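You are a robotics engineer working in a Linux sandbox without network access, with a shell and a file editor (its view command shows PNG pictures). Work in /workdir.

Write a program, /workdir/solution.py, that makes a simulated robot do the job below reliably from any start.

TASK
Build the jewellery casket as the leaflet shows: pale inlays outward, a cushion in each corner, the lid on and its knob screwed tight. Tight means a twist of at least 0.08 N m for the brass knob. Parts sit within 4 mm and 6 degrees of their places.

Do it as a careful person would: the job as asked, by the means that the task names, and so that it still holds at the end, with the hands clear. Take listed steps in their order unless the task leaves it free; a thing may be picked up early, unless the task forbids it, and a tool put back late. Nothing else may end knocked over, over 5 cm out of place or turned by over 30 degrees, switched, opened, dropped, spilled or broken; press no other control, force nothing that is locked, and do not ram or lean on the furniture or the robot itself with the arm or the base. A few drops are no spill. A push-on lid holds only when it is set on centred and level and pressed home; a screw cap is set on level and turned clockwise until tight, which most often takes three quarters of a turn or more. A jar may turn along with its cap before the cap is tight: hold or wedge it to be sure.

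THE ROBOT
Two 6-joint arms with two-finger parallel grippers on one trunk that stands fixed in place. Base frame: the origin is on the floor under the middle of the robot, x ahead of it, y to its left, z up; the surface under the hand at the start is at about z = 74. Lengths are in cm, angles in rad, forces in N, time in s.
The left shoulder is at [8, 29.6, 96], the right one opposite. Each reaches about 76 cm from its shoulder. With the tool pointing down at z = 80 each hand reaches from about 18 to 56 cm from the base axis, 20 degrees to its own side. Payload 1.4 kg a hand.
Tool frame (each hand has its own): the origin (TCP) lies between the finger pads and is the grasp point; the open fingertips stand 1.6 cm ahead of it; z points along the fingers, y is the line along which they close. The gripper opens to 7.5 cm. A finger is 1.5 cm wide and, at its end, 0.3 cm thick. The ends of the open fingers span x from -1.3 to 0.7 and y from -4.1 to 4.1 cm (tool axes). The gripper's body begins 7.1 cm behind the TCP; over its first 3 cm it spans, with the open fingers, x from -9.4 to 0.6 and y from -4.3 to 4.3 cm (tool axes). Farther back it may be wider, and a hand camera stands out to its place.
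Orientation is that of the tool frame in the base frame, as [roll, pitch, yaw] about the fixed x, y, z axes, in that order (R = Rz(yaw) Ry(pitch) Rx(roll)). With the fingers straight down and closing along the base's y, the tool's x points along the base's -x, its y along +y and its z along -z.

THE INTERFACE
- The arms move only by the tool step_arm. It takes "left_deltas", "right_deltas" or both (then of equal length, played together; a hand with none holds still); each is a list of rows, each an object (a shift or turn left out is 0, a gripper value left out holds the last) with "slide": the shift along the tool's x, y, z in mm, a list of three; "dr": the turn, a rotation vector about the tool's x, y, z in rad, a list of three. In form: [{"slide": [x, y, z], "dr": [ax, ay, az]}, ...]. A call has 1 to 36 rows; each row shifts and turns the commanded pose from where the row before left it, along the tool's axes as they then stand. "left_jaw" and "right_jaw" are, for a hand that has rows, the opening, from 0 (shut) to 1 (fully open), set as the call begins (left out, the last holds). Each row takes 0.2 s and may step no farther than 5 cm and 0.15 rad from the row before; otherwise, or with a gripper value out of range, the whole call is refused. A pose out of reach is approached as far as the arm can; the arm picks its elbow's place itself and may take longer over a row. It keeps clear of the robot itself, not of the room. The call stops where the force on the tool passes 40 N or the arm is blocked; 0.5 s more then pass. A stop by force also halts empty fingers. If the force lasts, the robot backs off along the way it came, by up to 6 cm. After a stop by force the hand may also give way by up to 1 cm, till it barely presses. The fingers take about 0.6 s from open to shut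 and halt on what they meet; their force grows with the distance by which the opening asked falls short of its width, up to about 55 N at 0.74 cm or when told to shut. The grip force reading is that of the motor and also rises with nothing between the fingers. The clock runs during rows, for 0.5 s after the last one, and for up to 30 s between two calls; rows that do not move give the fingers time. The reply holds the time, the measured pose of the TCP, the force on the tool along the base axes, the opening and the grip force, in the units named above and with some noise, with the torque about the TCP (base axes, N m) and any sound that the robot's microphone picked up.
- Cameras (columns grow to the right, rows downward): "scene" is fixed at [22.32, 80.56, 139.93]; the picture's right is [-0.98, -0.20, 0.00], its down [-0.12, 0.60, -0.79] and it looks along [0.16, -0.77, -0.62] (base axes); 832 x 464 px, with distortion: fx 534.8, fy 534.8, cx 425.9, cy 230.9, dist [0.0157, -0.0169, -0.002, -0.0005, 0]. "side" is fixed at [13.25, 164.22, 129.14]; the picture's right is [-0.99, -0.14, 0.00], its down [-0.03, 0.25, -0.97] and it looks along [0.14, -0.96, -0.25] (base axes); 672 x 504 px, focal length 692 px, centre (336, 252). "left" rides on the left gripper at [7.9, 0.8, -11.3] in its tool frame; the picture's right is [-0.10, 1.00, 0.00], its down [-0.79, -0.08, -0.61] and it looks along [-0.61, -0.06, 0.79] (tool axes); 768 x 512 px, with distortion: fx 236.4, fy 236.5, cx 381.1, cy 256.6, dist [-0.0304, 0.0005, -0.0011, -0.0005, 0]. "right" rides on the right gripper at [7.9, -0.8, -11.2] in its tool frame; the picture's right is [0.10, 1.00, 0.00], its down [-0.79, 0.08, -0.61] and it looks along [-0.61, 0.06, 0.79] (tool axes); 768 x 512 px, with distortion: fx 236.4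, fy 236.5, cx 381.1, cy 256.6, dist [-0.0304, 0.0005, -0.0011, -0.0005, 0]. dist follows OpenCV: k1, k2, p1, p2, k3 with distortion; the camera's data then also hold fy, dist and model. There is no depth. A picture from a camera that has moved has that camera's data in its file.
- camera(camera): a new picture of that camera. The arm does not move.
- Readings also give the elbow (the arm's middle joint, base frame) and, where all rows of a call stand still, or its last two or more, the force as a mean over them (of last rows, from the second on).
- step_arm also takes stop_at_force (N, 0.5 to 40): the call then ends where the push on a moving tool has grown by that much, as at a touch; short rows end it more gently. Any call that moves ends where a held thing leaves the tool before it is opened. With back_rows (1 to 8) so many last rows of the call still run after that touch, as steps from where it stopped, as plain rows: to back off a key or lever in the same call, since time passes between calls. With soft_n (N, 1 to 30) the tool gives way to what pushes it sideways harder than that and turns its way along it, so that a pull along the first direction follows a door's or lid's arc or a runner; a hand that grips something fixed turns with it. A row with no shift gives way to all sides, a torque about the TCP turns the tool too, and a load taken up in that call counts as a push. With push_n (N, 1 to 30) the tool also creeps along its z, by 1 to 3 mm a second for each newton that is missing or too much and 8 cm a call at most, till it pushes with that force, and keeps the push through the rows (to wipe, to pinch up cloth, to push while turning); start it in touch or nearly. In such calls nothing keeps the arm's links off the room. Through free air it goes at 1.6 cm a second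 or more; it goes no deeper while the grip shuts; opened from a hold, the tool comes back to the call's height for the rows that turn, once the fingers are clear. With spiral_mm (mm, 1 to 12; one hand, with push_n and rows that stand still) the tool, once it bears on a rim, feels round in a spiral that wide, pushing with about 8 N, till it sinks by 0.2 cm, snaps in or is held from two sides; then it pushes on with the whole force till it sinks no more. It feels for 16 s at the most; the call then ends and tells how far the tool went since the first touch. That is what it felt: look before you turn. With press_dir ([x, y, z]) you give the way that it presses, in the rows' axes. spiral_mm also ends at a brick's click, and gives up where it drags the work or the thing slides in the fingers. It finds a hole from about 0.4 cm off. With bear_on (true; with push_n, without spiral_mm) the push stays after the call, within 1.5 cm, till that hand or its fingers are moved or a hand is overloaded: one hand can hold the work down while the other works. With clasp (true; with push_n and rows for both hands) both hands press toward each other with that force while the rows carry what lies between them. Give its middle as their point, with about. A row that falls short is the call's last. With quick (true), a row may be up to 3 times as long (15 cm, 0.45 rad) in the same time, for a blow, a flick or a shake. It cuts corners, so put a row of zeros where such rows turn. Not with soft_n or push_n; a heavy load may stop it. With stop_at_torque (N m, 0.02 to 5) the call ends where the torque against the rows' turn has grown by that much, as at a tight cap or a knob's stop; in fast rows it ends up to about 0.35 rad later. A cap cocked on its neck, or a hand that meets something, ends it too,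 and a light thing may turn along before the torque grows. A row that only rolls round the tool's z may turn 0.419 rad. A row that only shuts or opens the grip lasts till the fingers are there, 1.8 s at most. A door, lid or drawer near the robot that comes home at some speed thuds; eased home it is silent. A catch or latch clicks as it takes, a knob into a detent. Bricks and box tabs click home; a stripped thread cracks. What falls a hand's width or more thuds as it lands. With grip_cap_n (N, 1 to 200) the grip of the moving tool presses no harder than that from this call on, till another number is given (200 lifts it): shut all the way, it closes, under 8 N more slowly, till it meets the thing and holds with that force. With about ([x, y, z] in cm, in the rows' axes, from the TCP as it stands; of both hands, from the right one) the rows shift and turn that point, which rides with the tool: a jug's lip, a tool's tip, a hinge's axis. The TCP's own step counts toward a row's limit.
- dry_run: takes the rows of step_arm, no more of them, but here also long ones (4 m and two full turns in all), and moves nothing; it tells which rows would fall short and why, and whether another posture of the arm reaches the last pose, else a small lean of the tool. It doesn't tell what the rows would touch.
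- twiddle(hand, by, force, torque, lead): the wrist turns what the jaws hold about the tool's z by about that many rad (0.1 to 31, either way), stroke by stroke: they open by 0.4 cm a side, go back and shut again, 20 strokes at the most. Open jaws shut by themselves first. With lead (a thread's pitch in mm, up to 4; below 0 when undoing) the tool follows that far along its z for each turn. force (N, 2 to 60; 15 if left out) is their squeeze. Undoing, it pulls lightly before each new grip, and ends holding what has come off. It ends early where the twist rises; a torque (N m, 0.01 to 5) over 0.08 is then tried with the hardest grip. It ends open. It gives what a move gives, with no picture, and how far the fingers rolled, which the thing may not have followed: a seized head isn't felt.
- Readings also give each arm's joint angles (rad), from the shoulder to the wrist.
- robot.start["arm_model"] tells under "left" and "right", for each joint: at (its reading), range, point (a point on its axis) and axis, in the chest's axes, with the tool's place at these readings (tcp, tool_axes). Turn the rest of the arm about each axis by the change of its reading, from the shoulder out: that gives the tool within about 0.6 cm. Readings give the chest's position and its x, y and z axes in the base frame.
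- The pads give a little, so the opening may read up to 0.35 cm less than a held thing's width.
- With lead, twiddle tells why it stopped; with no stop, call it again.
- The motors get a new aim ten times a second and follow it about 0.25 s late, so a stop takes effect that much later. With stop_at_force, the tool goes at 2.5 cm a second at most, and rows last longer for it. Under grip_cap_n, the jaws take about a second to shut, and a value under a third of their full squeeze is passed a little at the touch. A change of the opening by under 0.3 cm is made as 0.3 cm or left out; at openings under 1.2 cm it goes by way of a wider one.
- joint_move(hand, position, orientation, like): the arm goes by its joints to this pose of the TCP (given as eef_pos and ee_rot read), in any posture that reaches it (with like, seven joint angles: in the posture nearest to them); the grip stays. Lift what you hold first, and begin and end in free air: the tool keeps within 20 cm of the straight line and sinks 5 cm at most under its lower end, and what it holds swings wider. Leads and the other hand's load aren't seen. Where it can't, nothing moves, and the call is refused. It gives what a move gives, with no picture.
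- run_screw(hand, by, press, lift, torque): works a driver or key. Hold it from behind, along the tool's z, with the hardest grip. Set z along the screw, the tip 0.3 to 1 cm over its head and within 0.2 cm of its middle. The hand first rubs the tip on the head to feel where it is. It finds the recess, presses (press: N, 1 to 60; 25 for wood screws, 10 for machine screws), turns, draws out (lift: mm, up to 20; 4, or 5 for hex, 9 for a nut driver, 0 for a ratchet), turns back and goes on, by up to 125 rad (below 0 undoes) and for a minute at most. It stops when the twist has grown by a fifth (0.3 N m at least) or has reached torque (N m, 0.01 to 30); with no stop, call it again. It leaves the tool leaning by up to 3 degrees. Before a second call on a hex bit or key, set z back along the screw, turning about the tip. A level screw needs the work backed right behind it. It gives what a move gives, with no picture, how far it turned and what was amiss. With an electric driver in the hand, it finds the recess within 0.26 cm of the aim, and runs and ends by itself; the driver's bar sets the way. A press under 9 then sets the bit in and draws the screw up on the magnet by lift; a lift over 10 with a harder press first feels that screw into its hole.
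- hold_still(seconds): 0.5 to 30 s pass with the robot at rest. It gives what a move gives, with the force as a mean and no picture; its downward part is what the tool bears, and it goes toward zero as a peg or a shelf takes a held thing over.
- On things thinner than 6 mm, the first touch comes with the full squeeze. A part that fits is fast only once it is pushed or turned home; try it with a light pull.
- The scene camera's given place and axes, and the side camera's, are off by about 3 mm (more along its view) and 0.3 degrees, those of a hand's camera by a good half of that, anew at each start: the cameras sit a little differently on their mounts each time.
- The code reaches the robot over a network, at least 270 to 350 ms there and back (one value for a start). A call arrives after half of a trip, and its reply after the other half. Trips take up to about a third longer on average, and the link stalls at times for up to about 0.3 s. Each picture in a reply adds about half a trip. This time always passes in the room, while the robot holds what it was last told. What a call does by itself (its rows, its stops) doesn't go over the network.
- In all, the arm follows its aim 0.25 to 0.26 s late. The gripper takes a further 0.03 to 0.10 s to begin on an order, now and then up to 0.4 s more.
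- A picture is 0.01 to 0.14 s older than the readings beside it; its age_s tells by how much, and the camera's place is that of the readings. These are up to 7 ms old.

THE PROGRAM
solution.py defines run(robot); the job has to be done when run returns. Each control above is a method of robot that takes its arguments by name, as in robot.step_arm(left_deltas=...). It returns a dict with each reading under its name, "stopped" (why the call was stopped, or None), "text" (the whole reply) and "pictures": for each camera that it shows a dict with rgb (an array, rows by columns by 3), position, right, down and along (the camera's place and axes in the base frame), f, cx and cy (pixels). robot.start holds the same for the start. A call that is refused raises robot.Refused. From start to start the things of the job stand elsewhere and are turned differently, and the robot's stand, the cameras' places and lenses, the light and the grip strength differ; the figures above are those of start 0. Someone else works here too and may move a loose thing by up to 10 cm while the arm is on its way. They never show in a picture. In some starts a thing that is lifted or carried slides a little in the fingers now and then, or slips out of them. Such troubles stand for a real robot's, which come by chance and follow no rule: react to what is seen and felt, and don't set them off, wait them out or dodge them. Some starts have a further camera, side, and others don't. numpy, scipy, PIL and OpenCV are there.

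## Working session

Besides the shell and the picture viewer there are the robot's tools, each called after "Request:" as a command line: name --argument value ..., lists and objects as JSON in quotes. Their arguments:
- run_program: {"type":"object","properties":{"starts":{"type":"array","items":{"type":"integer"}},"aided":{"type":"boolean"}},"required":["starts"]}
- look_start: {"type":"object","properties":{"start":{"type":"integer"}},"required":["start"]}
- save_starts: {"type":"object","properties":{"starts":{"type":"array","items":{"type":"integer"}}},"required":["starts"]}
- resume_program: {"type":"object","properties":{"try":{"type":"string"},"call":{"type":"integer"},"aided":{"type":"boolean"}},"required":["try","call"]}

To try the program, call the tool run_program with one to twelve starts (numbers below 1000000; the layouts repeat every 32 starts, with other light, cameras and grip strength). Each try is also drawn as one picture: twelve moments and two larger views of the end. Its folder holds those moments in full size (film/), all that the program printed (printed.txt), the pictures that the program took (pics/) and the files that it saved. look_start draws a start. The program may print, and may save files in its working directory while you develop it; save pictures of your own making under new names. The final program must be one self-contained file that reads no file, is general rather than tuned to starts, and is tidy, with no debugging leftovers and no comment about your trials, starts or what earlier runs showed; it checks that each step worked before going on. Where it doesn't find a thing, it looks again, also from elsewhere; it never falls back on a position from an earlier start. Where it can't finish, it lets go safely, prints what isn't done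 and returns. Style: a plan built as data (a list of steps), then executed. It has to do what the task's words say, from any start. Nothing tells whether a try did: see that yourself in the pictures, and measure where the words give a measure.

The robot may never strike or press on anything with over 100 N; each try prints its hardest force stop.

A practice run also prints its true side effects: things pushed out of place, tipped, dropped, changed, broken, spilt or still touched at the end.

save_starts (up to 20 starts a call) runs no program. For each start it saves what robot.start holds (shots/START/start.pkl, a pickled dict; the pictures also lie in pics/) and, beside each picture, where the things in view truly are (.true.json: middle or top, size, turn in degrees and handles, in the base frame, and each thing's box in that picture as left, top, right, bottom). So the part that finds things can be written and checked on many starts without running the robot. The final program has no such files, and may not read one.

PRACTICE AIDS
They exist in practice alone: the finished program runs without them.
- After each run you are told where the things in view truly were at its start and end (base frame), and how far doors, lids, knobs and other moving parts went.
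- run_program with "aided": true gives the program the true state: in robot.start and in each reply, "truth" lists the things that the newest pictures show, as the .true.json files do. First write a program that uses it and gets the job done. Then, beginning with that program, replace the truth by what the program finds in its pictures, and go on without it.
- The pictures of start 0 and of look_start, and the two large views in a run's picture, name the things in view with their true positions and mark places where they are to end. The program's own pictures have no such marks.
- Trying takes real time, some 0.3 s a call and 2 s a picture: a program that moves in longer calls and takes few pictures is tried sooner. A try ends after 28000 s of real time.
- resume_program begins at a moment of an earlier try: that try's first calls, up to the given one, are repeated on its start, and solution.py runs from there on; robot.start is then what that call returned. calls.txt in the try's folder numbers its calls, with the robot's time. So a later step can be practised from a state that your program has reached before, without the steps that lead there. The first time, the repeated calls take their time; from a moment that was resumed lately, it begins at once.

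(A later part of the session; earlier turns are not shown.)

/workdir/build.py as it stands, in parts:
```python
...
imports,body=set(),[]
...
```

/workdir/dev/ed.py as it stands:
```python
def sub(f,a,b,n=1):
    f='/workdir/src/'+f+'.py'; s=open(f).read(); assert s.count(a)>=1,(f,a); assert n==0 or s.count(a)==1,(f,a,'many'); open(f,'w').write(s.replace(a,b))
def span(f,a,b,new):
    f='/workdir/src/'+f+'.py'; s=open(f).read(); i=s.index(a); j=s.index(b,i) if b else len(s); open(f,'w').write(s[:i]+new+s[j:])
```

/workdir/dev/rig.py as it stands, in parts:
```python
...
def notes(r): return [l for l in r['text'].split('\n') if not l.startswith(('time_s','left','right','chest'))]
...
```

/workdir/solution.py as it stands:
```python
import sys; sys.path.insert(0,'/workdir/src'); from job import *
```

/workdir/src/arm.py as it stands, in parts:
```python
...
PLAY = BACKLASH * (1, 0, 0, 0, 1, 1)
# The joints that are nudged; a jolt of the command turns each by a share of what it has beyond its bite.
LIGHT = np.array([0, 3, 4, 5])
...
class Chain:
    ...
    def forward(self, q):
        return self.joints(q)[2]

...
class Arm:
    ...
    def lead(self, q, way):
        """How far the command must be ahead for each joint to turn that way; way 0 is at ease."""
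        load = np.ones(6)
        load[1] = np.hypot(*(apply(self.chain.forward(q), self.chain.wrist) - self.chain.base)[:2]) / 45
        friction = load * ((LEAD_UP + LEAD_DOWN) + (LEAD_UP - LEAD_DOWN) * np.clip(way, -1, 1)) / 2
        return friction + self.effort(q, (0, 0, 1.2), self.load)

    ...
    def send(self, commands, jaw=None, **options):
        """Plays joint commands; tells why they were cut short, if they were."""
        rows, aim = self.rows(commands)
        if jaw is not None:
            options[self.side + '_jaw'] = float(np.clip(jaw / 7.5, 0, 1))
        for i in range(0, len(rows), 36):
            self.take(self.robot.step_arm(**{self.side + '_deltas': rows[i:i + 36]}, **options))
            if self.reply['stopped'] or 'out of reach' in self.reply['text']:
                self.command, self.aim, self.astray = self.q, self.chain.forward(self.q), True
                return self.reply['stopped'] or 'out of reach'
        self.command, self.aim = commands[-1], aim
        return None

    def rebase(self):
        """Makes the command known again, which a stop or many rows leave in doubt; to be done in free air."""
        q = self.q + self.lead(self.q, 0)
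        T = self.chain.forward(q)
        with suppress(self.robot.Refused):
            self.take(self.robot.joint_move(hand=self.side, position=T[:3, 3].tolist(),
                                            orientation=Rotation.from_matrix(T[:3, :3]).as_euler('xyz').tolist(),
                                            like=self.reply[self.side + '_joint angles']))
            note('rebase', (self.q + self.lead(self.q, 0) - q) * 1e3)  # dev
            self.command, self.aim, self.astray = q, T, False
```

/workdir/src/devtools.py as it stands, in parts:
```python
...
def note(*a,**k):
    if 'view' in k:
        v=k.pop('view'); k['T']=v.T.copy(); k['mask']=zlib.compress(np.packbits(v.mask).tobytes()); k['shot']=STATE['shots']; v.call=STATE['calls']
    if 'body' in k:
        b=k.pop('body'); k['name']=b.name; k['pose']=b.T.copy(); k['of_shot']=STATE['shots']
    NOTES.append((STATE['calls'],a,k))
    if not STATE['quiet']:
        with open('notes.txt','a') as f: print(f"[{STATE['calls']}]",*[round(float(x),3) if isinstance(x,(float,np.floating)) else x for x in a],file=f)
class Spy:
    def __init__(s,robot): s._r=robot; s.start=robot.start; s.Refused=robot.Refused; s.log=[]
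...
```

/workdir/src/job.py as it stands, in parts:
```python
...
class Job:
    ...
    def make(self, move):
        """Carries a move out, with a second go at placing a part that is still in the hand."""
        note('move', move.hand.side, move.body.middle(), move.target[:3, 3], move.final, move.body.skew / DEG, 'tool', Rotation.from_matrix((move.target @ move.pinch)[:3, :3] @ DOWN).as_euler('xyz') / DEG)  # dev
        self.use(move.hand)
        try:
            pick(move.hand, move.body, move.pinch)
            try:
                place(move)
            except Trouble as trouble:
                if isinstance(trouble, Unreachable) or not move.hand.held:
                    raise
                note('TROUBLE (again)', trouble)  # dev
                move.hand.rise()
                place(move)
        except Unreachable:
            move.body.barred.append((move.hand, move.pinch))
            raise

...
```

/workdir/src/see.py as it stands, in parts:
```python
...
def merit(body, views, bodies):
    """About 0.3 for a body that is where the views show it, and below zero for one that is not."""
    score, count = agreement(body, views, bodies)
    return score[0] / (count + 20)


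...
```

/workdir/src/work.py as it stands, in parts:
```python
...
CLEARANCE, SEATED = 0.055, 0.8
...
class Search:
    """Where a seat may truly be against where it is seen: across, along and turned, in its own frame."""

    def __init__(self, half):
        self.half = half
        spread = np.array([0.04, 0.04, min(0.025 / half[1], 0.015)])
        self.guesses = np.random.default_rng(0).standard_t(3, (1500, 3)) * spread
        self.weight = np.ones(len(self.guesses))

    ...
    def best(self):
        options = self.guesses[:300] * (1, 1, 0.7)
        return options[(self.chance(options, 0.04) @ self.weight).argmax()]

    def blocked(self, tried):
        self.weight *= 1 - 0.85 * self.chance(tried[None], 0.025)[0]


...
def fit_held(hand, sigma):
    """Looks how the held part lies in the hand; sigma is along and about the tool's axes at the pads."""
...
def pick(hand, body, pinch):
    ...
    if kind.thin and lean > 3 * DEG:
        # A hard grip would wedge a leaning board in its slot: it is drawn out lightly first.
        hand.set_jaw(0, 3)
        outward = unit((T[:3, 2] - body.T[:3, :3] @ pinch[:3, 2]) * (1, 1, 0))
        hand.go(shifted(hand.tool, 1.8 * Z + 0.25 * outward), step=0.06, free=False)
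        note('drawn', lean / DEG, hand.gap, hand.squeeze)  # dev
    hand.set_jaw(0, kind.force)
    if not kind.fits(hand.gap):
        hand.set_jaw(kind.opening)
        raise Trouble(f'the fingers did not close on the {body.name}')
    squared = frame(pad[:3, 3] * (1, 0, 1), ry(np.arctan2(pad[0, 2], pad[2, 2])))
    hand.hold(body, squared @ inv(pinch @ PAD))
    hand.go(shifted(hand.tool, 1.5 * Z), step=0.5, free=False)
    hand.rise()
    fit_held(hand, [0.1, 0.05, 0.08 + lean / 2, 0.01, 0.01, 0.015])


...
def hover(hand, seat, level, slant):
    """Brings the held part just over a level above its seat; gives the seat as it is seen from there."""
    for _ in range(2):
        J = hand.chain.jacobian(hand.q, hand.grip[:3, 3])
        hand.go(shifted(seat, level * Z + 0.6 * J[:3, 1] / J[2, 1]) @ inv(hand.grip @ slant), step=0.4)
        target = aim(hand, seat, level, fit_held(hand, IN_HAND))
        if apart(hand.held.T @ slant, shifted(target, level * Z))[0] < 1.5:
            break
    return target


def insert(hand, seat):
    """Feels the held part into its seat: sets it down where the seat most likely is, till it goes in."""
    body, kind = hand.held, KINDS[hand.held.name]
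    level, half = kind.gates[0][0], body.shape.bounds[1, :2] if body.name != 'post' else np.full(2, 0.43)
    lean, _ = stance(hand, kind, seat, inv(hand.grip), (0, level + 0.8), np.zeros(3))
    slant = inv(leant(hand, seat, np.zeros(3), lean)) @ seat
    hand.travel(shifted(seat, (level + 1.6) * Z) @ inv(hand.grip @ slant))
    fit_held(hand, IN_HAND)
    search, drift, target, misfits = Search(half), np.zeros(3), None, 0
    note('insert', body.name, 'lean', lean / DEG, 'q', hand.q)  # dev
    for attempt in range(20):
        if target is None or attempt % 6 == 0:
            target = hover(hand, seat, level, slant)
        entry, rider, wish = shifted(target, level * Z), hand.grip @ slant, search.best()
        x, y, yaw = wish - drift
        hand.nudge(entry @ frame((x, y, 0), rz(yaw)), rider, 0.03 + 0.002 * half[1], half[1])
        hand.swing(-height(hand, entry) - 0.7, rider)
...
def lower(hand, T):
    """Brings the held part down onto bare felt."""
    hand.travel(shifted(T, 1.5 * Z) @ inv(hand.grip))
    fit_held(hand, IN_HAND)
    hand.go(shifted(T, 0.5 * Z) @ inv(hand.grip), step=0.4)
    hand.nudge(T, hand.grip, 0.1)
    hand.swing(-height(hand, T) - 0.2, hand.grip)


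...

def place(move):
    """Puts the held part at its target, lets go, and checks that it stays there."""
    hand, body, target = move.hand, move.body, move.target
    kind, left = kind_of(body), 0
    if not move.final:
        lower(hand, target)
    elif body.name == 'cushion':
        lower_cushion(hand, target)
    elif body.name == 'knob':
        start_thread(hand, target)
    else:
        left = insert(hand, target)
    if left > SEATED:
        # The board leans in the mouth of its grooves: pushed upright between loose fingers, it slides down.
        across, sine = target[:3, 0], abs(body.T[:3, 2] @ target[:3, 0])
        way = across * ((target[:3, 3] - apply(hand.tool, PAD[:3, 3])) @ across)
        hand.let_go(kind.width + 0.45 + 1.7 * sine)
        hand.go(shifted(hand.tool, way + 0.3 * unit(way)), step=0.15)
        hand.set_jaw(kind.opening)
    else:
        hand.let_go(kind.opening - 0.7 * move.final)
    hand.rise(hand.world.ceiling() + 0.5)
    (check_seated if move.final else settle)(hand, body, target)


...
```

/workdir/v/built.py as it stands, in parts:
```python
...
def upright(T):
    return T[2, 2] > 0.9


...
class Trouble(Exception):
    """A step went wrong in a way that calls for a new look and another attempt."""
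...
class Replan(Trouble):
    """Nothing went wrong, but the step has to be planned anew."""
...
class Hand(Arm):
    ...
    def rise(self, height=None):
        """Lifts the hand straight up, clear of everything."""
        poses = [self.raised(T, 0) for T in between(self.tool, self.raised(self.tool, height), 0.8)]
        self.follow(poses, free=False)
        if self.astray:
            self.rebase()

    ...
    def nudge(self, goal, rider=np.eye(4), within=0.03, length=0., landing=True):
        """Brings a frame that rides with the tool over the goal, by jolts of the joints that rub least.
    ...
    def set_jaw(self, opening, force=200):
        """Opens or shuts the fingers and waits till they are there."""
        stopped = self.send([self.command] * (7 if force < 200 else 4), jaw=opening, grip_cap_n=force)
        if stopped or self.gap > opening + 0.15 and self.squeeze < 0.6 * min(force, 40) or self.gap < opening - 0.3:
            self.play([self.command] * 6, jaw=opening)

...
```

```bash
cd /workdir; sed -n 1,75p runs/040_start5016/notes.txt | cut -c1-200; cat src/kit.py | sed -n 1,30p
```

```text
[315] CHECKPOINT post
[315] choose post 0 0 [[16.84]]
[315] move right [18.54 -0.71 77.12] [37.02 17.37 75.45] True -24.0 tool [  0.    15.   178.82]
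[317] follow left 15 q err [ 2.  4. -5. -4.  8.  1.]
[318] rebase [ 0.35 -1.59  2.5  -1.71 -1.1   1.15]
[319] jaw 4.138 200 -> 4.09 0.1
[321] follow right 18 q err [-8.  4.  0.  6. -3. -8.]
[322] look right 0.89 812 [ 0.29 -1.2  -2.25  0.06 -0.61 -0.08]
[322] inspect post True 0.089 [-1. -1.  0.] 87 [-0.13 -0.39 -0.    0.   -0.01  1.87]
[324] follow right 2 q err [-11.   7. -10.   9.  -5. -18.]
[325] look right 0.89 805 [ 0.76 -0.21  0.11  0.06 -0.03 -0.04]
[325] inspect post True 0.153 [-1. -1. -0.] 69 [ 0.15  0.13 -0.01  0.01  0.   -0.87]
[327] follow right 4 q err [ -9.   8. -13.  12.  -8. -16.]
[328] TEXT ["right hand out of reach, approached as far as the arm can: row 1 (row 1: the arm would meet the robot's body; short by 0.7 cm and 0.035 rad)"]
[328] TROUBLE the right arm was stopped: out of reach
[330] follow right 7 q err [-3.  8.  6.  7.  7. -0.]
[331] rebase [-0.79  1.15  0.28 -0.56 -0.92 -0.96]
[331] CHECKPOINT post
[331] choose post 0 0 [[18.29]]
[331] move right [18.55 -0.73 77.12] [37.02 17.37 75.45] True -24.0 tool [  0.    15.   178.82]
[332] rebase [-0.33 -0.06  0.09  0.08 -0.14 -0.2 ]
[333] jaw 4.138 200 -> 4.09 0.2
[335] follow right 3 q err [-5. -8. 17. -6.  4. -1.]
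[336] look right 0.9 793 [-0.64  0.44 -0.46 -0.02 -0.18  0.01]
[336] inspect post True 0.096 [-1. -1.  0.] 81 [-0.13 -0.01 -0.01 -0.02 -0.02 -0.38]
[338] follow right 3 q err [ 0. -0. -3.  4.  2. -2.]
[339] look right 0.88 807 [ 0.49 -0.5   0.03 -0.05  0.08  0.04]
[339] inspect post True 0.063 [-1. -1.  0.] 68 [ 0.36 -0.01  0.   -0.03 -0.02 -0.94]
[341] follow right 4 q err [ 2. -4.  1.  2.  1.  4.]
[341] nudged 0.9 hover 1.374
[342] look right 0.88 739 [ 1.04 -0.23  0.65  0.09 -0.12 -0.07]
[343] jaw 0 200 -> 1.68 49.8
[345] follow right 3 q err [ 1.  8. -3. -6.  0. -2.]
[347] follow right 11 q err [ -2.   9. -10.   2.   1.  -3.]
[348] look right 0.87 733 [-0.61  1.03 -2.   -0.03 -0.13 -0.16]
[349] scene 0.94
[349] held 0.057 [ 0.45  0.    1.1  -0.04  0.06 -0.02]
[352] follow right 33 q err [ 1.  4.  8.  0.  6. -5.]
[353] look right 0.83 847 [ 0.07 -1.31 -1.99 -0.37  0.34 -0.  ]
[354] scene 0.93
[354] held 0.042 [ 0.14 -0.15 -0.07  0.06  0.09 -0.01]
[354] insert post lean 0.0 q [ 1.17  1.11  0.5   1.39 -0.21 -1.87]
[355] follow right 2 q err [ -1.  10. -29.  13.   7.   0.]
[356] look right 0.84 851 [-0.03 -0.02 -0.05  0.03 -0.03 -0.02]
[357] scene 0.93
[357] held 0.069 [ 0.   -0.09 -0.09  0.03  0.01 -0.01]
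[371] nudged 2.9 ^ ^ 1.7 0.9 1.0 1.1 ^ 1.2 ^ 3.1 1.8 1.3 1.4 0.2 hover 16.5
[373] look right 0.83 821 [ 0.28 -0.23  1.17  0.01 -0.12 -0.05]
[373] landed wish [-0.03  0.02 -0.07] seen [-0.89 -0.03 -0.17  0.34  0.81 -0.06] read [-0.68  0.39 -1.37]
[374] pushed 1.532
[383] nudged ^ 2.2 1.2 0.7 3.0 0.7 0.9 1.1 1.4 0.3 hover 13.426
[385] look right 0.83 825 [-0.02  0.07  0.9   0.03 -0.08 -0.01]
[385] landed wish [-0.01  0.06  0.  ] seen [-0.37 -0.03 -0.73  0.25  0.75 -0.02] read [-0.47  0.04 -1.64]
[386] pushed 0.874
[397] nudged ^ 1.3 1.6 1.6 1.3 0.6 1.5 2.3 1.4 1.0 1.0 0.6 hover 7.711
[399] look right 0.82 813 [-0.42  0.11  0.95 -0.04 -0.09  0.03]
[399] landed wish [ 0.18 -0.05 -0.16] seen [-2.4   1.4   0.05  0.39  1.01  0.03] read [-2.47  1.08 -0.92]
[400] pushed 0.616
[408] nudged ^ 0.7 ^ 2.7 1.8 1.0 2.0 ^ 0.5 hover 3.439
[410] look right 0.83 824 [-0.87  0.34  0.44  0.01 -0.01  0.07]
[410] landed wish [ 0.18 -0.05 -0.16] seen [ 0.79  1.04 -0.52  0.27  0.52  0.08] read [ 0.44  0.18 -0.97]
[411] pushed 1.186
[416] nudged ^ 1.1 ^ 2.6 1.7 0.3 hover 10.256
[418] look right 0.84 844 [-0.39 -0.19  0.31 -0.07 -0.07  0.02]
[418] landed wish [ 0.18 -0.05 -0.16] seen [ 0.43  0.15 -0.51 -0.06  0.75  0.1 ] read [ 0.71 -0.17 -0.83]
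[419] pushed 1.395
[421] nudged ^ 1.1 0.2 hover 3.571
[423] look right 0.84 844 [-0.24 -0.04  0.59 -0.04 -0.11  0.02]
[423] landed wish [ 0.12 -0.13  0.05] seen [ 1.2  -0.29 -0.18 -0.34  0.4   0.11] read [ 1.27 -0.41 -0.79]
[424] pushed 1.472
[425] follow right 3 q err [ 3. -5. -7.  0. -8.  0.]
[426] look right 0.85 889 [-0.26  0.22  0.92 -0.   -0.1   0.02]
[427] scene 0.93
[427] held 0.038 [-0.3  -0.15 -0.06  0.04 -0.11 -0.02]
[441] nudged 1.1 1.0 1.9 1.8 0.6 2.1 0.6 4.0 2.2 1.1 1.0 1.7 1.1 1.7 0.6 hover 13.355
from solid import *

# ---------------------------------------------------------------- the kit
# The bench frame has its origin on the floor under the middle of the casket's base.

TABLE_Z, MAT_Z, FLOOR_Z, RIM_Z = 74.0, 75.1, 76.7, 81.7
TABLE_EDGE, MAT_X, MAT_Y = -24.7, (-20.5, 11.5), 37.0
HOLE_X, HOLE_Y, SLOT_Y = 5.6, 8.0, 2.6
POST_HALF, POST_TALL, TENON_TALL = 0.89, 6.25, 1.25
PANEL_HALF, PANEL_TALL, DIVIDER_HALF, DIVIDER_TALL = 0.35, 5.0, 0.2, 3.4
STRIP_X, STRIP_Z, STRIP_HOLES = -15.5, 76.4, (-7.5, -2.0, 3.5, 9.0)
RACK_X, RACK_PITCH, RACK_Y, RACK_Z = 8.4, 4.3, 24.5, 76.08
LID_REST, LID_PLUG, LID_TOP, STUD_TOP = (3.7, -25.0, 76.5), 0.62, 1.28, 2.0
LID_Z, CUSHION_TALL = RIM_Z - LID_PLUG, 2.8
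CORNERS = ((1, 1), (-1, 1), (-1, -1), (1, -1))


def panel_shape(half_length, grooves):
    """Lies along y with its inlay facing -x and its origin in the middle of its lower edge."""
    voids = [box((0.06, 1), (y - 0.255, y + 0.255), 9) for y in grooves]
    return Shape(cut(box(PANEL_HALF, half_length, (0, PANEL_TALL), WALNUT), *voids)
                 + [box((-PANEL_HALF, -0.3), half_length - 1.58, (1.76, 3.27), MAPLE)])


def divider_shape(half_length, slots, slot_z):
    voids = [box(1, (y - 0.255, y + 0.255), slot_z) for y in slots]
    return Shape(cut(box(DIVIDER_HALF, half_length, (0, DIVIDER_TALL), MAPLE), *voids))


# A post has its origin at the tip of its tenon and its grooves in the faces toward -x and -y.
```

```bash
cd /workdir; grep -n "astray" src/*.py | cut -c1-160; cat > dev/e_tmp.py <<'EOF'
import glob,re
for f in sorted(glob.glob('/workdir/runs/03[0-9]_*/notes.txt')+glob.glob('/workdir/runs/04*/notes.txt')):
    L=open(f).read().split('\n'); ck=None
    for i,l in enumerate(L):
        if 'CHECKPOINT' in l: ck=l.split('CHECKPOINT')[1].strip()
        m=re.match(r'\[(\d+)\] move (\w+) \[(.*?)\] \[(.*?)\] (\w+) (\S+) tool',l)
        if m and ck=='post' and float(m[6])!=0:
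            z=float(m[3].split()[2])
            nxt=[]
            for x in L[i+1:]:
                if 'CHECKPOINT' in x: break
                nxt.append(x)
            held=[x.split()[2] for x in nxt if '] held' in x][:3]
            if held: print(f.split('/')[-2],m[1],m[2],'z',z,m[5],m[6],'held',held,'pecks',sum('landed' in x for x in nxt),[x for x in nxt if 'TROUBLE' in x][:1])
EOF
python dev/e_tmp.py; cd dev; python ws.py 040_start5016
```

```text
src/arm.py:114:        self.command, self.aim, self.astray = self.q, self.chain.forward(self.q), False
src/arm.py:181:                self.command, self.aim, self.astray = self.q, self.chain.forward(self.q), True
src/arm.py:195:            self.command, self.aim, self.astray = q, T, False
src/hand.py:112:            self.astray = True
src/hand.py:149:        if self.astray:
5016 349 skew -24 merit 0.06 -> 0.10  score 7 -> 12 [-0.2  1.4  4.2 -0.1 -0.   8. ]
5016 357 skew -24 merit 0.07 -> 0.29  score 7 -> 30 [ 0.1  0.5  1.5  0.1 -0.2 12.1]
5016 427 skew -24 merit 0.04 -> 0.18  score 4 -> 18 [ 0.1 -0.7  1.9 -0.  -0.1 16. ]
5016 1089 skew 0 merit 0.24 -> 0.31  score 23 -> 33 [-4.9 -0.  -2.2 -0.  -0.2 -0.3]
5016 1134 skew 0 merit 0.38 -> 0.41  score 31 -> 33 [-0.1  0.1  2.1 -0.2  0.2 -3.2]
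5016 1143 skew 0 merit 0.24 -> 0.29  score 17 -> 22 [-0.1 -1.1  1.1 -0.1 -0.   3.9]
5016 1210 skew 0 merit 0.29 -> 0.33  score 21 -> 24 [ 0.3 -0.7  1.  -0.4  0.1 -4.2]
040_start5016 checked 3Traceback (most recent call last):
  File "/workdir/dev/e_tmp.py", line 13, in <module>
    held=[x.split()[2] for x in nxt if '] held' in x][:3]
          ~~~~~~~~~^^^
IndexError: list index out of range
```

```bash
cd /workdir; sed -i 's/held=\[x.split()\[2\] for x in nxt if .\] held. in x\]/held=[x.split()[2] for x in nxt if "] held " in x]/' dev/e_tmp.py; python dev/e_tmp.py; grep -v "follow\|look \|scene\|TEXT\|nudged\|pushed" runs/040_start5016/notes.txt | awk -F'[][]' '$2>=1070 && $2<=1260' | cut -c1-170
```

```text
031_start2018 395 left z 76.04 False -24.0 held ['5.229', '15.212'] pecks 0 []
031_start2020 238 left z 78.23 False 24.0 held ['27.729', '31.468'] pecks 0 []
031_start2027 202 right z 78.19 True -12.0 held ['30.486', '33.069', '25.061'] pecks 1 []
039_start4998 346 left z 75.94 False 12.0 held ['0.047', '0.147'] pecks 0 []
039_start5016 445 right z 77.11 True -24.0 held ['0.322', '0.098', '0.103'] pecks 2 []
040_start5016 331 right z 77.12 True -24.0 held ['0.057', '0.042', '0.069'] pecks 40 ['[627] TROUBLE (again) the post does not go in']
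[1070] CHECKPOINT post
[1070] choose post 0 0 [[inf]]
[1070] move right [ 24.95 -11.4   76.5 ] [ 33.96 -17.87  75.99] False 0.0 tool [ 0.    5.   58.82]
[1071] rebase [-0.08 -1.31 -4.82 -1.2   0.85 -0.64]
[1072] jaw 3.3 200 -> 3.28 0.1
[1075] inspect post True 0.366 [-1.   -0.01 -0.  ] 88 [ 0.41 -0.53  1.22 -0.56  1.61  0.23]
[1078] inspect post True 0.393 [-1.   -0.02 -0.  ] 111 [-1.12  0.55 -0.46  0.02  0.05 -0.37]
[1083] jaw 0 200 -> 1.69 49.9
[1089] held 0.241 [ 0.5   0.11  0.21 -0.02 -0.05 -0.08]
[1093] held 0.084 [-0.29 -0.01 -0.11 -0.    0.07  0.02]
[1113] jaw 3.3 200 -> 3.29 0.0
[1117] left post 0.168 [ 0.08 -0.03  0.01 -0.01  0.   -0.22]
[1117] grooves [-0.08 -0.52 -0.  ] 90.0
[1117] TROUBLE the post has its grooves elsewhere than it seemed
[1118] CHECKPOINT post
[1118] choose post 0 0 [[6.25]]
[1118] move right [ 32.34 -20.54  75.99] [37.02 17.37 75.45] True 0.0 tool [  0.    45.   178.82]
[1119] rebase [-1.12 -0.29  0.47 -1.63  0.52 -0.53]
[1120] jaw 3.3 200 -> 3.29 0.1
[1122] inspect post True 0.375 [-0.4  -0.65 -0.  ] 71 [ 2.5   2.48 -0.23 -0.15  0.    0.02]
[1125] inspect post True 0.405 [-1.   -0.84  0.  ] 70 [ 0.76  1.55 -0.06  0.05 -0.06 -0.08]
[1129] jaw 0 200 -> 1.72 50.0
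[1134] held 0.382 [-0.5   0.07 -0.22 -0.03  0.03 -0.08]
[1139] held 0.253 [ 0.85 -0.01  0.31 -0.   -0.12  0.  ]
[1139] insert post lean 0.0 q [ 1.29  1.03  0.91  0.9  -0.7  -1.84]
[1143] held 0.238 [ 0.1  -0.   -0.01  0.    0.05  0.02]
[1147] landed wish [-0.03  0.02 -0.07] seen [-0.8  -0.02 -0.58 -0.16  0.56  0.04] read [-0.44  0.41 -1.09]
[1156] landed wish [0.1  0.09 0.04] seen [-0.27  0.39 -0.65 -0.5   0.49  0.08] read [-0.37  0.31 -1.24]
[1165] landed wish [ 0.12 -0.13  0.05] seen [ 0.31  0.12 -0.68 -1.1   0.85  0.08] read [-0.06  0.2  -1.54]
[1180] landed wish [ 0.02 -0.4  -0.33] seen [-0.42 -0.27 -0.69 -1.88  1.12  0.04] read [-0.16 -0.11 -1.53]
[1191] landed wish [ 0.26 -0.32 -0.28] seen [-0.05 -0.67 -0.72 -2.59  1.02  0.01] read [-0.06 -0.44 -1.59]
[1205] landed wish [ 0.43  0.08 -0.36] seen [ 0.11  0.26 -0.79 -3.06  1.37  0.11] read [ 0.32  0.85 -1.6 ]
[1210] held 0.288 [ 0.05 -0.07  0.01  0.    0.06  0.01]
[1222] landed wish [ 0.65 -0.16 -0.02] seen [ 0.75 -1.04 -0.49 -0.86  1.19 -0.02] read [ 0.55 -0.21 -1.68]
[1232] landed wish [ 0.57 -0.08 -0.17] seen [ 0.76  0.01 -0.55 -0.98  1.42  0.1 ] read [ 0.22  0.46 -1.81]
[1244] landed wish [-0.15  0.94  0.04] seen [-0.45  1.25 -0.56 -1.67  2.07  0.21] read [-0.75  1.8  -2.01]
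[1254] landed wish [ 0.2   0.69 -0.4 ] seen [ 0.63  0.63 -0.59 -2.5   2.11  0.18] read [ 0.33  1.4  -2.08]
```

```bash
cd /workdir/dev; cat > srch.py <<'EOF'
import sys; sys.path.insert(0,'/workdir/src')
import numpy as np, work
from work import Search, CLEARANCE
def trial(mk,true,rng,half,n=20):
    for go in range(2):
        s=mk(go)
        for a in range(n):
            w=s.best(); landed=w+rng.normal(size=3)*(0.045,0.045,0.002); seen=landed+rng.normal(size=3)*(0.015,0.015,0.001)
            off=np.abs(landed-true)
            if (off[:2]+off[2]*half[::-1]<CLEARANCE).all(): return go*n+a+1
            s.blocked(seen)
    return 99
def mk_scale(half,scales,mix=None):
    def mk(go):
        s=Search(half); s.guesses=s.guesses*(scales[go],scales[go],1)
        if mix: s.guesses[::mix[0],:2]*=mix[1]
        return s
    return mk
half=np.full(2,0.43)
for name,mk,n in (('now',mk_scale(half,(1,1)),20),('x2.5 second',mk_scale(half,(1,2.5)),20),('mix4x3',mk_scale(half,(1,2),(4,3)),20),('mix5x3 n18',mk_scale(half,(1,2.5),(5,3)),18)):
    out=[]
    for r in (0.03,0.07,0.12,0.18,0.25):
        rng=np.random.default_rng(1); res=[]
        for k in range(14):
            a=rng.uniform(0,6.28); res.append(trial(mk,np.array([r*np.cos(a),r*np.sin(a),0]),rng,half,n))
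        res=np.array(res); out.append('%.1fmm: med %2d fail %2d'%(r*10,np.median(res),(res==99).sum()))
    print(name.ljust(12),' | '.join(out),flush=True)
EOF
timeout 550 python srch.py
```

```text
now          0.3mm: med  1 fail  0 | 0.7mm: med  3 fail  0 | 1.2mm: med  9 fail  0 | 1.8mm: med 99 fail  9 | 2.5mm: med 99 fail 14
x2.5 second  0.3mm: med  1 fail  0 | 0.7mm: med  3 fail  0 | 1.2mm: med 10 fail  0 | 1.8mm: med 21 fail  0 | 2.5mm: med 99 fail 13
mix4x3       0.3mm: med  1 fail  0 | 0.7mm: med  3 fail  0 | 1.2mm: med  6 fail  0 | 1.8mm: med 28 fail  2 | 2.5mm: med 99 fail 12
mix5x3 n18   0.3mm: med  1 fail  0 | 0.7mm: med  2 fail  0 | 1.2mm: med  8 fail  0 | 1.8mm: med 33 fail  6 | 2.5mm: med 99 fail 13
```

```bash
cd /workdir/dev; sed -i "s/^for name,mk,n in .*/for name,mk,n in (('1,4',mk_scale(half,(1,4)),20),('1.3,4',mk_scale(half,(1.3,4)),18),('1,6',mk_scale(half,(1,6)),20),('1,4 n12',mk_scale(half,(1,4)),12)):/" srch.py; timeout 550 python srch.py
```

```text
1,4          0.3mm: med  1 fail  0 | 0.7mm: med  3 fail  0 | 1.2mm: med 11 fail  1 | 1.8mm: med 30 fail  4 | 2.5mm: med 99 fail 12
1.3,4        0.3mm: med  1 fail  0 | 0.7mm: med  3 fail  0 | 1.2mm: med  8 fail  0 | 1.8mm: med 17 fail  2 | 2.5mm: med 67 fail  7
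1,6          0.3mm: med  1 fail  0 | 0.7mm: med  3 fail  0 | 1.2mm: med 10 fail  1 | 1.8mm: med 25 fail  2 | 2.5mm: med 39 fail  6
1,4 n12      0.3mm: med  1 fail  0 | 0.7mm: med  3 fail  0 | 1.2mm: med  8 fail  0 | 1.8mm: med 99 fail  8 | 2.5mm: med 99 fail 12
```

```bash
cd /workdir/dev; cp -r ../src ../v/src_bak_040; cat > e_tmp.py <<'EOF'
from ed import *
# command drift
sub('arm',"""        self.command, self.aim, self.astray = self.q, self.chain.forward(self.q), False

    def take(""","""        self.command, self.aim, self.drift = self.q, self.chain.forward(self.q), 0

    def take(""")
sub('arm',"""            if self.reply['stopped'] or 'out of reach' in self.reply['text']:
                self.command, self.aim, self.astray = self.q, self.chain.forward(self.q), True
""","""            self.drift += DRIFT
            if self.reply['stopped'] or 'out of reach' in self.reply['text']:
                self.command, self.aim, self.drift = self.q, self.chain.forward(self.q), 1
""")
sub('arm',"""    def rebase(self):
        \"\"\"Makes the command known again, which a stop or many rows leave in doubt; to be done in free air.\"\"\"
        q = self.q + self.lead(self.q, 0)
""","""    def rebase(self, if_astray=False):
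        \"\"\"Makes the command known again, which a stop or many calls leave in doubt; to be done in free air.\"\"\"
        if if_astray and self.drift < 1:
            return
        q = self.q + self.lead(self.q, 0)
""")
sub('arm',"self.command, self.aim, self.astray = q, T, False","self.command, self.aim, self.drift = q, T, 0")
sub('arm',"""# The joints that are nudged;""","""# How much each call adds to the doubt about where the command stands; at 1 it has gone astray.
DRIFT = 1 / 60
# The joints that are nudged;""")
sub('hand',"            self.astray = True\n","            self.drift = 1\n")
sub('hand',"""        if self.astray:
            self.rebase()
""","""        self.rebase(if_astray=True)
""")
sub('work',"""@ inv(hand.grip @ slant), step=0.4)
        target = aim(""","""@ inv(hand.grip @ slant), step=0.4)
        hand.rebase(if_astray=True)
        target = aim(""")
# wider second search
sub('work',"""    def __init__(self, half):
        self.half = half
        spread = np.array([0.04, 0.04, min(0.025 / half[1], 0.015)])
""","""    def __init__(self, half, doubt):
        self.half = half
        spread = np.array([doubt, doubt, min(0.025 / half[1], 0.015)])
""")
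sub('work',"def insert(hand, seat):","def insert(hand, seat, doubt):")
sub('work',"Search(half), np.zeros(3)","Search(half, doubt), np.zeros(3)")
sub('work','''def place(move):
    """Puts the held part at its target, lets go, and checks that it stays there."""
''','''def place(move, doubt=0.045):
    """Puts the held part at its target, which may be seen amiss by about the doubt, and checks that it stays there."""
''')
sub('work',"left = insert(hand, target)","left = insert(hand, target, doubt)")
sub('job',"""                move.hand.rise()
                place(move)
""","""                move.hand.rise()
                place(move, doubt=0.16)
""")
sub('job',"with a second go at placing a part","with a second, wider go at placing a part")
# looser put-down
sub('work',"hand.nudge(T, hand.grip, 0.1)","hand.nudge(T, hand.grip, 0.2)")
# nothing between the fingers
sub('work',"""        hand.set_jaw(kind.opening)
        raise Trouble(f'the fingers did not close on the {body.name}')
""","""        hand.set_jaw(kind.opening)
        if body.name in STREWN:
            hand.world.bodies.remove(body)
        raise Trouble(f'the fingers did not close on the {body.name}')
""")
# twisted post
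sub('work',"""    fit_held(hand, [0.1, 0.05, 0.08 + lean / 2, 0.01, 0.01, 0.015])
""","""    views = fit_held(hand, [0.1, 0.05, 0.08 + lean / 2, 0.01, 0.01, 0.015])
    if body.name == 'post' and body.skew and upright(body.T) and merit(body, views, hand.world.bodies) < 0.15:
        raise Replan('the post has not come square between the fingers')
""")
EOF
python e_tmp.py; cd ..; grep -n "astray\|drift" src/*.py | cut -c1-170; grep -n "def restore" -A10 src/devtools.py | tail -4
```

```text
src/arm.py:12:# How much each call adds to the doubt about where the command stands; at 1 it has gone astray.
src/arm.py:116:        self.command, self.aim, self.drift = self.q, self.chain.forward(self.q), 0
src/arm.py:182:            self.drift += DRIFT
src/arm.py:184:                self.command, self.aim, self.drift = self.q, self.chain.forward(self.q), 1
src/arm.py:189:    def rebase(self, if_astray=False):
src/arm.py:191:        if if_astray and self.drift < 1:
src/arm.py:200:            self.command, self.aim, self.drift = q, T, 0
src/hand.py:112:            self.drift = 1
src/hand.py:149:        self.rebase(if_astray=True)
src/work.py:223:        hand.rebase(if_astray=True)
src/work.py:238:    search, drift, target, misfits = Search(half, doubt), np.zeros(3), None, 0
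src/work.py:244:        x, y, yaw = wish - drift
src/work.py:272:        drift += (landed[[0, 1, 5]] - wish).clip(-0.15, 0.15) / min(attempt + 2, 4)
41-        def persistent_load(s,n): return robot if n=='robot' else None if n=='view' else getattr(kit,n)
42-    job.__dict__.update(U(open(path,'rb')).load()); STATE['calls']=int(path[-8:-4])
43-    for b in job.world.bodies: b.__dict__.setdefault('stops',[])
44-    return True
```

```bash
cd /workdir/dev; cat > e_tmp.py <<'EOF'
from ed import *
sub('work',"search, drift, target, misfits","search, bias, target, misfits")
sub('work',"x, y, yaw = wish - drift","x, y, yaw = wish - bias")
sub('work',"        drift += (landed","        bias += (landed")
sub('devtools',"    return True\n","    for h in job.hands: h.__dict__.setdefault('drift',1)\n    return True\n")
EOF
python e_tmp.py; cd ..; python build.py v/built.py; python dev/lint2.py v/built.py; wc -l v/built.py; sed -n 1,330p v/built.py
```

```text
2519 lines
unused globals ['run']
unread attrs []
method not called by name secure
method not called by name clear
method not called by name draw
method not called by name push_back
method not called by name tighten
2518 v/built.py
"""Builds the jewellery casket as its leaflet shows, with two soft arms and their cameras.

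A model of the kit is fitted to the pictures: that finds the parts, and tells where each hand truly is.
PLAN, near the end of this file, lists the steps; Job carries them out and checks each one.
"""
from contextlib import suppress
from dataclasses import dataclass, replace
from functools import cached_property
from itertools import islice, product

import cv2
import numpy as np
from scipy.optimize import linear_sum_assignment
from scipy.spatial.transform import Rotation

# ---------------------------------------------------------------- geometry

X, Y, Z = np.eye(3)
DOWN = np.diag([-1., 1., -1.])
DEG = np.pi / 180


def expm(v):
    return Rotation.from_rotvec(v).as_matrix()


def logm(R):
    return Rotation.from_matrix(R).as_rotvec()


def rx(a):
    c, s = np.cos(a), np.sin(a)
    return np.array([[1, 0, 0], [0, c, -s], [0, s, c]])


def ry(a):
    c, s = np.cos(a), np.sin(a)
    return np.array([[c, 0, s], [0, 1, 0], [-s, 0, c]])


def rz(a):
    c, s = np.cos(a), np.sin(a)
    return np.array([[c, -s, 0], [s, c, 0], [0, 0, 1]])


def frame(p=(0, 0, 0), R=None):
    T = np.eye(4)
    T[:3, 3] = p
    if R is not None:
        T[:3, :3] = R
    return T


def inv(T):
    return frame(-T[:3, :3].T @ T[:3, 3], T[:3, :3].T)


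def apply(T, P):
    return np.asarray(P, float) @ T[:3, :3].T + T[:3, 3]


def moved(T, x):
    """T shifted by x[:3] and turned by x[3:] along its own axes."""
    return T @ frame(x[:3], expm(x[3:]))


def shifted(T, d):
    """T shifted along the base axes."""
    return frame(T[:3, 3] + d, T[:3, :3])


def twisted(T, x):
    """T shifted by x[:3] and turned by x[3:] along the base axes."""
    return frame(T[:3, 3] + x[:3], expm(x[3:]) @ T[:3, :3])


def twist(A, B):
    """Shift and turn, along the base axes, that take A to B."""
    return np.r_[B[:3, 3] - A[:3, 3], logm(B[:3, :3] @ A[:3, :3].T)]


def apart(A, B):
    """Distance and angle between two frames."""
    x = twist(A, B)
    return np.linalg.norm(x[:3]), np.linalg.norm(x[3:])


def between(A, B, step=1.5, turn=0.1):
    """Frames along the straight way from A (left out) to B."""
    x = twist(A, B)
    n = int(max(1, np.ceil(np.linalg.norm(x[:3]) / step), np.ceil(np.linalg.norm(x[3:]) / turn)))
    return [twisted(A, x * i / n) for i in range(1, n + 1)]


def downward(yaw=0., pitch=0., roll=0.):
    """Tool axes with the fingers down, then leant ahead (pitch), to the left (roll) and yawed."""
    return rz(yaw) @ ry(-pitch) @ rx(roll) @ DOWN


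def heading(T):
    return np.arctan2(T[1, 0], T[0, 0])


def unit(v):
    return v / (np.linalg.norm(v, axis=-1, keepdims=True) + 1e-12)


def grid(*axes):
    return np.stack(np.meshgrid(*axes, indexing='ij'), -1).reshape(-1, len(axes))


# ---------------------------------------------------------------- solids made of boxes

AIR, TABLE, BEECH, FELT, WALNUT, VELVET, MAPLE, BRASS, PAPER, STEEL, UNKNOWN = range(11)
COLOURS = np.array([(1, 1, 1), (215, 185, 125), (215, 170, 105), (75, 110, 75), (115, 72, 42),
                    (145, 45, 52), (220, 190, 125), (190, 150, 50), (215, 200, 180), (70, 70, 72),
                    (190, 170, 150)], float)


def box(x, y, z, material=AIR):
    """Each extent is a half width about zero or a pair of bounds."""
    spans = np.array([(-a, a) if np.isscalar(a) else sorted(a) for a in (x, y, z)], float)
    return spans[:, 0], spans[:, 1], material


def cut(solid, *voids):
    """The boxes that are left of a box once the voids are taken out of it."""
    boxes = [solid]
    for void_lo, void_hi, _ in voids:
        left = []
        for lo, hi, material in boxes:
            if (np.minimum(hi, void_hi) - np.maximum(lo, void_lo) <= 1e-6).any():
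                left.append((lo, hi, material))
                continue
            for a in (2, 0, 1):
                axis = np.arange(3) == a
                if void_lo[a] > lo[a] + 1e-6:
                    left.append((lo, np.where(axis, void_lo, hi), material))
                    lo = np.where(axis, void_lo, lo)
                if void_hi[a] < hi[a] - 1e-6:
                    left.append((np.where(axis, void_hi, lo), hi, material))
                    hi = np.where(axis, void_hi, hi)
        boxes = left
    return boxes


def turned(profile, squareness=2.):
    """Points on rings (radius, height) about z; they are circles, or rounded squares if squarer."""
    way = np.stack([f(np.arange(40) * np.pi / 20) for f in (np.cos, np.sin)], 1)
    way /= np.linalg.norm(way, squareness, axis=1)[:, None]
    return np.vstack([np.c_[radius * way, np.full(40, z)] for radius, z in profile])


class Shape:
    """A union of boxes, with sample points (P) and directions (D) along its edges.

    A round thing also has skins: points on its convex pieces, whose outline is what pictures show of it.
    """

    def __init__(self, boxes, spacing=0.5, skins=()):
        self.skins = skins
        self.lo, self.hi, self.mat = (np.array(column) for column in zip(*boxes))
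        self.bounds, self.volume = np.array([self.lo.min(0), self.hi.max(0)]), (self.hi - self.lo).prod(1).sum()
        points, axes = [], []
        for lo, size in zip(self.lo, self.hi - self.lo):
            for a in np.flatnonzero((size > 0.12) & (size < 100)):
                n = int(max(1, round(min(size[a] / spacing, 1.7 * (size[a] / spacing) ** 0.75))))
                points.append(lo + size * np.roll(grid((np.arange(n) + 0.5) / n, (0, 1), (0, 1)), a, 1))
                axes += [a] * 4 * n
        P, A, E = np.vstack(points), np.array(axes), np.eye(3)
        around = np.sort([self.material(P + 0.02 * (u * E[(A + 1) % 3] + v * E[(A + 2) % 3]))
                          for u in (-1, 1) for v in (-1, 1)], 0)
        air = (around == AIR).sum(0)
        keep = np.flatnonzero((air == 1) | (air == 3) | ((air == 2) & (around[2] != around[3])))
        keep = keep[np.unique(np.round(2 * P[keep] / spacing + 0.13), axis=0, return_index=True)[1]]
        self.P, self.D = (np.vstack(skins), None) if skins else (P[keep], E[A[keep]])

    def material(self, P):
        inside = ((P[:, None] > self.lo) & (P[:, None] < self.hi)).all(2)
        return np.where(inside.any(1), self.mat[::-1][inside[:, ::-1].argmax(1)], AIR)

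    def cast(self, origin, rays):
        """The rays that hit, with the length, material and face axis of each hit."""
        k = 1 / np.where(np.abs(rays) < 1e-9, 1e-9, rays).T
        a, b = (self.bounds - origin)[:, :, None] * k
        near = np.flatnonzero(np.minimum(a, b).max(0) < np.maximum(a, b).min(0))
        k = k[:, near]
        best, mat, axis = np.full(len(near), np.inf), np.zeros(len(near), int), np.zeros(len(near), int)
        for lo, hi, material in zip(self.lo - origin, self.hi - origin, self.mat) if len(near) else ():
            a, b = lo[:, None] * k, hi[:, None] * k
            enter = np.minimum(a, b)
            t = enter.max(0)
            hit = np.flatnonzero((t < np.maximum(a, b).min(0)) & (t > 0) & (t < best + 1e-4))
            best[hit], mat[hit], axis[hit] = t[hit], material, enter[:, hit].argmax(0)
        ok = np.isfinite(best)
        return near[ok], best[ok], mat[ok], axis[ok]


class Body:
    """A named shape at a pose T in the base frame; a firm one may serve as a landmark."""

    def __init__(self, name, shape, T, firm=False):
        self.name, self.shape, self.T, self.firm = name, shape, T, firm
        self.seat, self.merit, self.grooves = None, 0, np.zeros(3)
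        self.barred, self.stops, self.skew, self.endwise = [], [], 0, False

    def middle(self):
        return apply(self.T, self.shape.bounds.mean(0))


def cast(bodies, origin, rays):
    """For each ray: length to the first hit, its material, the body's number and the normal."""
    n = len(rays)
    length, mat, who, normal = np.full(n, 1e4), np.full(n, UNKNOWN), np.full(n, -1), np.zeros((n, 3))
    for j, body in enumerate(bodies):
        R = body.T[:3, :3]
        local = rays @ R
        hits = body.shape.cast((origin - body.T[:3, 3]) @ R, local)
        nearer = hits[1] < length[hits[0]]
        i, t, material, axis = (column[nearer] for column in hits)
        length[i], mat[i], who[i] = t, material, j
        normal[i] = -np.sign(local[i, axis])[:, None] * R.T[axis]
    return length, mat, who, normal


# ---------------------------------------------------------------- the kit
# The bench frame has its origin on the floor under the middle of the casket's base.

TABLE_Z, MAT_Z, FLOOR_Z, RIM_Z = 74.0, 75.1, 76.7, 81.7
TABLE_EDGE, MAT_X, MAT_Y = -24.7, (-20.5, 11.5), 37.0
HOLE_X, HOLE_Y, SLOT_Y = 5.6, 8.0, 2.6
POST_HALF, POST_TALL, TENON_TALL = 0.89, 6.25, 1.25
PANEL_HALF, PANEL_TALL, DIVIDER_HALF, DIVIDER_TALL = 0.35, 5.0, 0.2, 3.4
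STRIP_X, STRIP_Z, STRIP_HOLES = -15.5, 76.4, (-7.5, -2.0, 3.5, 9.0)
RACK_X, RACK_PITCH, RACK_Y, RACK_Z = 8.4, 4.3, 24.5, 76.08
LID_REST, LID_PLUG, LID_TOP, STUD_TOP = (3.7, -25.0, 76.5), 0.62, 1.28, 2.0
LID_Z, CUSHION_TALL = RIM_Z - LID_PLUG, 2.8
CORNERS = ((1, 1), (-1, 1), (-1, -1), (1, -1))


def panel_shape(half_length, grooves):
    """Lies along y with its inlay facing -x and its origin in the middle of its lower edge."""
    voids = [box((0.06, 1), (y - 0.255, y + 0.255), 9) for y in grooves]
    return Shape(cut(box(PANEL_HALF, half_length, (0, PANEL_TALL), WALNUT), *voids)
                 + [box((-PANEL_HALF, -0.3), half_length - 1.58, (1.76, 3.27), MAPLE)])


def divider_shape(half_length, slots, slot_z):
    voids = [box(1, (y - 0.255, y + 0.255), slot_z) for y in slots]
    return Shape(cut(box(DIVIDER_HALF, half_length, (0, DIVIDER_TALL), MAPLE), *voids))


# A post has its origin at the tip of its tenon and its grooves in the faces toward -x and -y.
POST = Shape(cut(box(POST_HALF, POST_HALF, (TENON_TALL, POST_TALL), WALNUT),
                 box((-2, -0.5), 0.4, 9), box(0.4, (-2, -0.5), 9))
             + [box(0.43, 0.43, (0, TENON_TALL), WALNUT)], 0.3)
LONG_PANEL = panel_shape(7.44, (-SLOT_Y, SLOT_Y))
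SHORT_PANEL = panel_shape(5.04, (0,))
LONG_DIVIDER = divider_shape(7.88, (-SLOT_Y, SLOT_Y), (1.67, 9))
CROSS_DIVIDER = divider_shape(5.48, (0,), (-9, 1.73))
RACKED = (LONG_PANEL, LONG_PANEL, SHORT_PANEL, SHORT_PANEL, LONG_DIVIDER, CROSS_DIVIDER, CROSS_DIVIDER)
LID = Shape([box(4.6, 7.0, (0, LID_PLUG), WALNUT), box(6.76, 9.19, (LID_PLUG, LID_TOP), WALNUT),
             box(4.21, 6.6, (LID_TOP - 0.05, LID_TOP), MAPLE)])
CUSHION = Shape([box(*half, (0, CUSHION_TALL), VELVET) for half in ((2.1, 1.1), (1.1, 2.1), (1.75, 1.75))],
                skins=[turned([(2.05, 0), (2.17, 0.3), (2.17, 2.55), (2.0, 2.85)], 3.3)])
KNOB = Shape([box(*half, (1.3, 2.5), BRASS) for half in ((1.15, 0.55), (0.55, 1.15), (0.9, 0.9))]
             + [box(0.55, 0.55, (0, 1.3), BRASS)],
             skins=[turned([(1.22, 1.32), (1.22, 2.24), (0.85, 2.6), (0.36, 2.85)]), turned([(0.7, 0), (0.7, 1.32)])])
# The leaflet has its origin in the middle of its lower edge and leans back toward +x.
LEAFLET = Shape([box((0, 2), 21.2, (0, 30.5), PAPER)], 0.2)
LEAFLET_LEAN = 28 * DEG
# The shelf that the robot's arms stand on, in the base frame.
PLATFORM = Shape([box((-8, 16.5), 46, (80, 85.3), STEEL)], 0.4)


def bench_shape():
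    """The mat, and what is fixed on it: base, cleats, holed strip and rack."""
    boxes = [box(MAT_X, MAT_Y, (TABLE_Z, 75.03), BEECH),
             box((MAT_X[0] + 0.74, MAT_X[1] - 0.74), MAT_Y - 0.73, (74.5, 75.15), FELT)]
    holes = [box((a * HOLE_X - 0.47, a * HOLE_X + 0.47), (b * HOLE_Y - 0.47, b * HOLE_Y + 0.47), 99)
             for a, b in CORNERS]
    boxes += cut(box(7.19, 9.59, (MAT_Z, FLOOR_Z), WALNUT), *holes)
    boxes.append(box(5.0, 6.9, (FLOOR_Z - 0.1, FLOOR_Z), VELVET))
    for a in (-1, 1):
        boxes += [box((a * 7.27, a * 8.25), 4.99, (MAT_Z, 75.87), BEECH),
                  box(3.49, (a * 9.67, a * 10.65), (MAT_Z, 75.87), BEECH)]
    holes = [box((STRIP_X - 0.48, STRIP_X + 0.48), (y - 0.48, y + 0.48), 99) for y in STRIP_HOLES]
    boxes += cut(box((STRIP_X - 1.41, STRIP_X + 1.41), (-8.91, 10.41), (MAT_Z, STRIP_Z), BEECH), *holes)
    for k, shape in enumerate(RACKED):
        middle, half = np.array([RACK_X - k * RACK_PITCH, RACK_Y]), shape.bounds[1, :2]
        outer, inner = half + (0.54, 0.6), half + 0.05
        boxes += cut(box(*zip(middle - outer, middle + outer), (MAT_Z, RACK_Z), BEECH),
                     box(*zip(middle - inner, middle + inner), 99))
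    return Shape(boxes)


BENCH = bench_shape()
# The table, in the frame in which the bench is first found.
TABLE_TOP = Shape([box((TABLE_EDGE, 150), 150, (70, TABLE_Z), TABLE)])


# ---------------------------------------------------------------- fitting the model to pictures

# Slices through a finger in the tool frame: z, least x, greatest x, inner y, outer y.
FINGER = np.array([(1.6, -0.5, 0.7, 0.0, 0.3), (0.0, -2.0, 0.8, 0.07, 0.87), (-2.0, -4.0, 0.85, 0.16, 1.66),
                   (-4.3, -8.5, 1.0, 0.26, 2.76), (-6.9, -9.2, 0.7, 0.3, 2.8)])
# The outline that a hand's camera sees of a wide open finger: up the pad's far edge, round the tip and down its back.
FINGER_OUTLINE = np.array([(-4, 3.95, -2), (-0.5, 3.73, 1.56), (0.6, 3.8, 1.56), (0.6, 4.06, 1.56), (0.6, 4.33, -0.15),
                           (0.6, 4.68, -1.6)])


class View:
    """A picture, with the camera's pose as told and as fitted (T)."""

    def __init__(self, picture):
        self.rgb = np.asarray(picture['rgb'], np.uint8)
        self.h, self.w = self.rgb.shape[:2]
        self.f = np.array([picture['f'], picture.get('fy', picture['f'])])
        self.c = np.array([picture['cx'], picture['cy']])
        self.dist = np.array(picture.get('dist', np.zeros(5)), float)
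        U, _, V = np.linalg.svd(np.stack([picture['right'], picture['down'], picture['along']], 1))
        self.told = self.T = frame(picture['position'], U @ V)
        self.mask, self.sure = np.zeros((self.h, self.w), bool), True

    def pixels(self, C):
        """Pixels of points given in the camera's frame."""
        xy = np.clip(C[..., :2] / np.maximum(C[..., 2:], 1e-3), -2.6, 2.6)
        x, y = xy[..., 0], xy[..., 1]
        k1, k2, p1, p2, k3 = self.dist
        r = x * x + y * y
```

```bash
cd /workdir; cat dev/sim.py | head -60
```

```text
"""sim.py ck name: plays the planner's moves from a checkpoint, with small placing errors."""
from data import *
from work import *
J=load_ck(sys.argv[1]); W,H=J['world'],J['hands']; STATE['quiet']=True; rng=np.random.default_rng(int(sys.argv[3]) if len(sys.argv)>3 else 0)
for b in W.bodies: b.barred=[]
for k in range(8):
    t=time.time(); m=choose(H,W.loose(sys.argv[2]))
    if not m: print('none'); break
    print(m.hand.side,m.body.middle().round(1),'->',apply(m.target,m.body.shape.bounds.mean(0)).round(1),m.target[:3,2].round(1),m.final,m.body.endwise,'%.0fs'%(time.time()-t),flush=True)
    m.body.T=m.target if m.final else twisted(m.target,rng.normal(size=6)*(.08,.08,.02,.002,.002,.01)); m.body.stops.append(m.target)
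    if m.final: m.body.seat=m.target
    if not W.loose(sys.argv[2]): break
```

```bash
cd /workdir; python build.py; python -c "import ast;ast.parse(open('solution.py').read());import solution;print(len(solution.PLAN))"; grep -c "note(\|checkpoint\|# dev" solution.py; cp solution.py v/solution_041.py; rm -rf v/src_bak_041; cp -r src v/src_bak_041
```

```text
2519 lines
14
0
```

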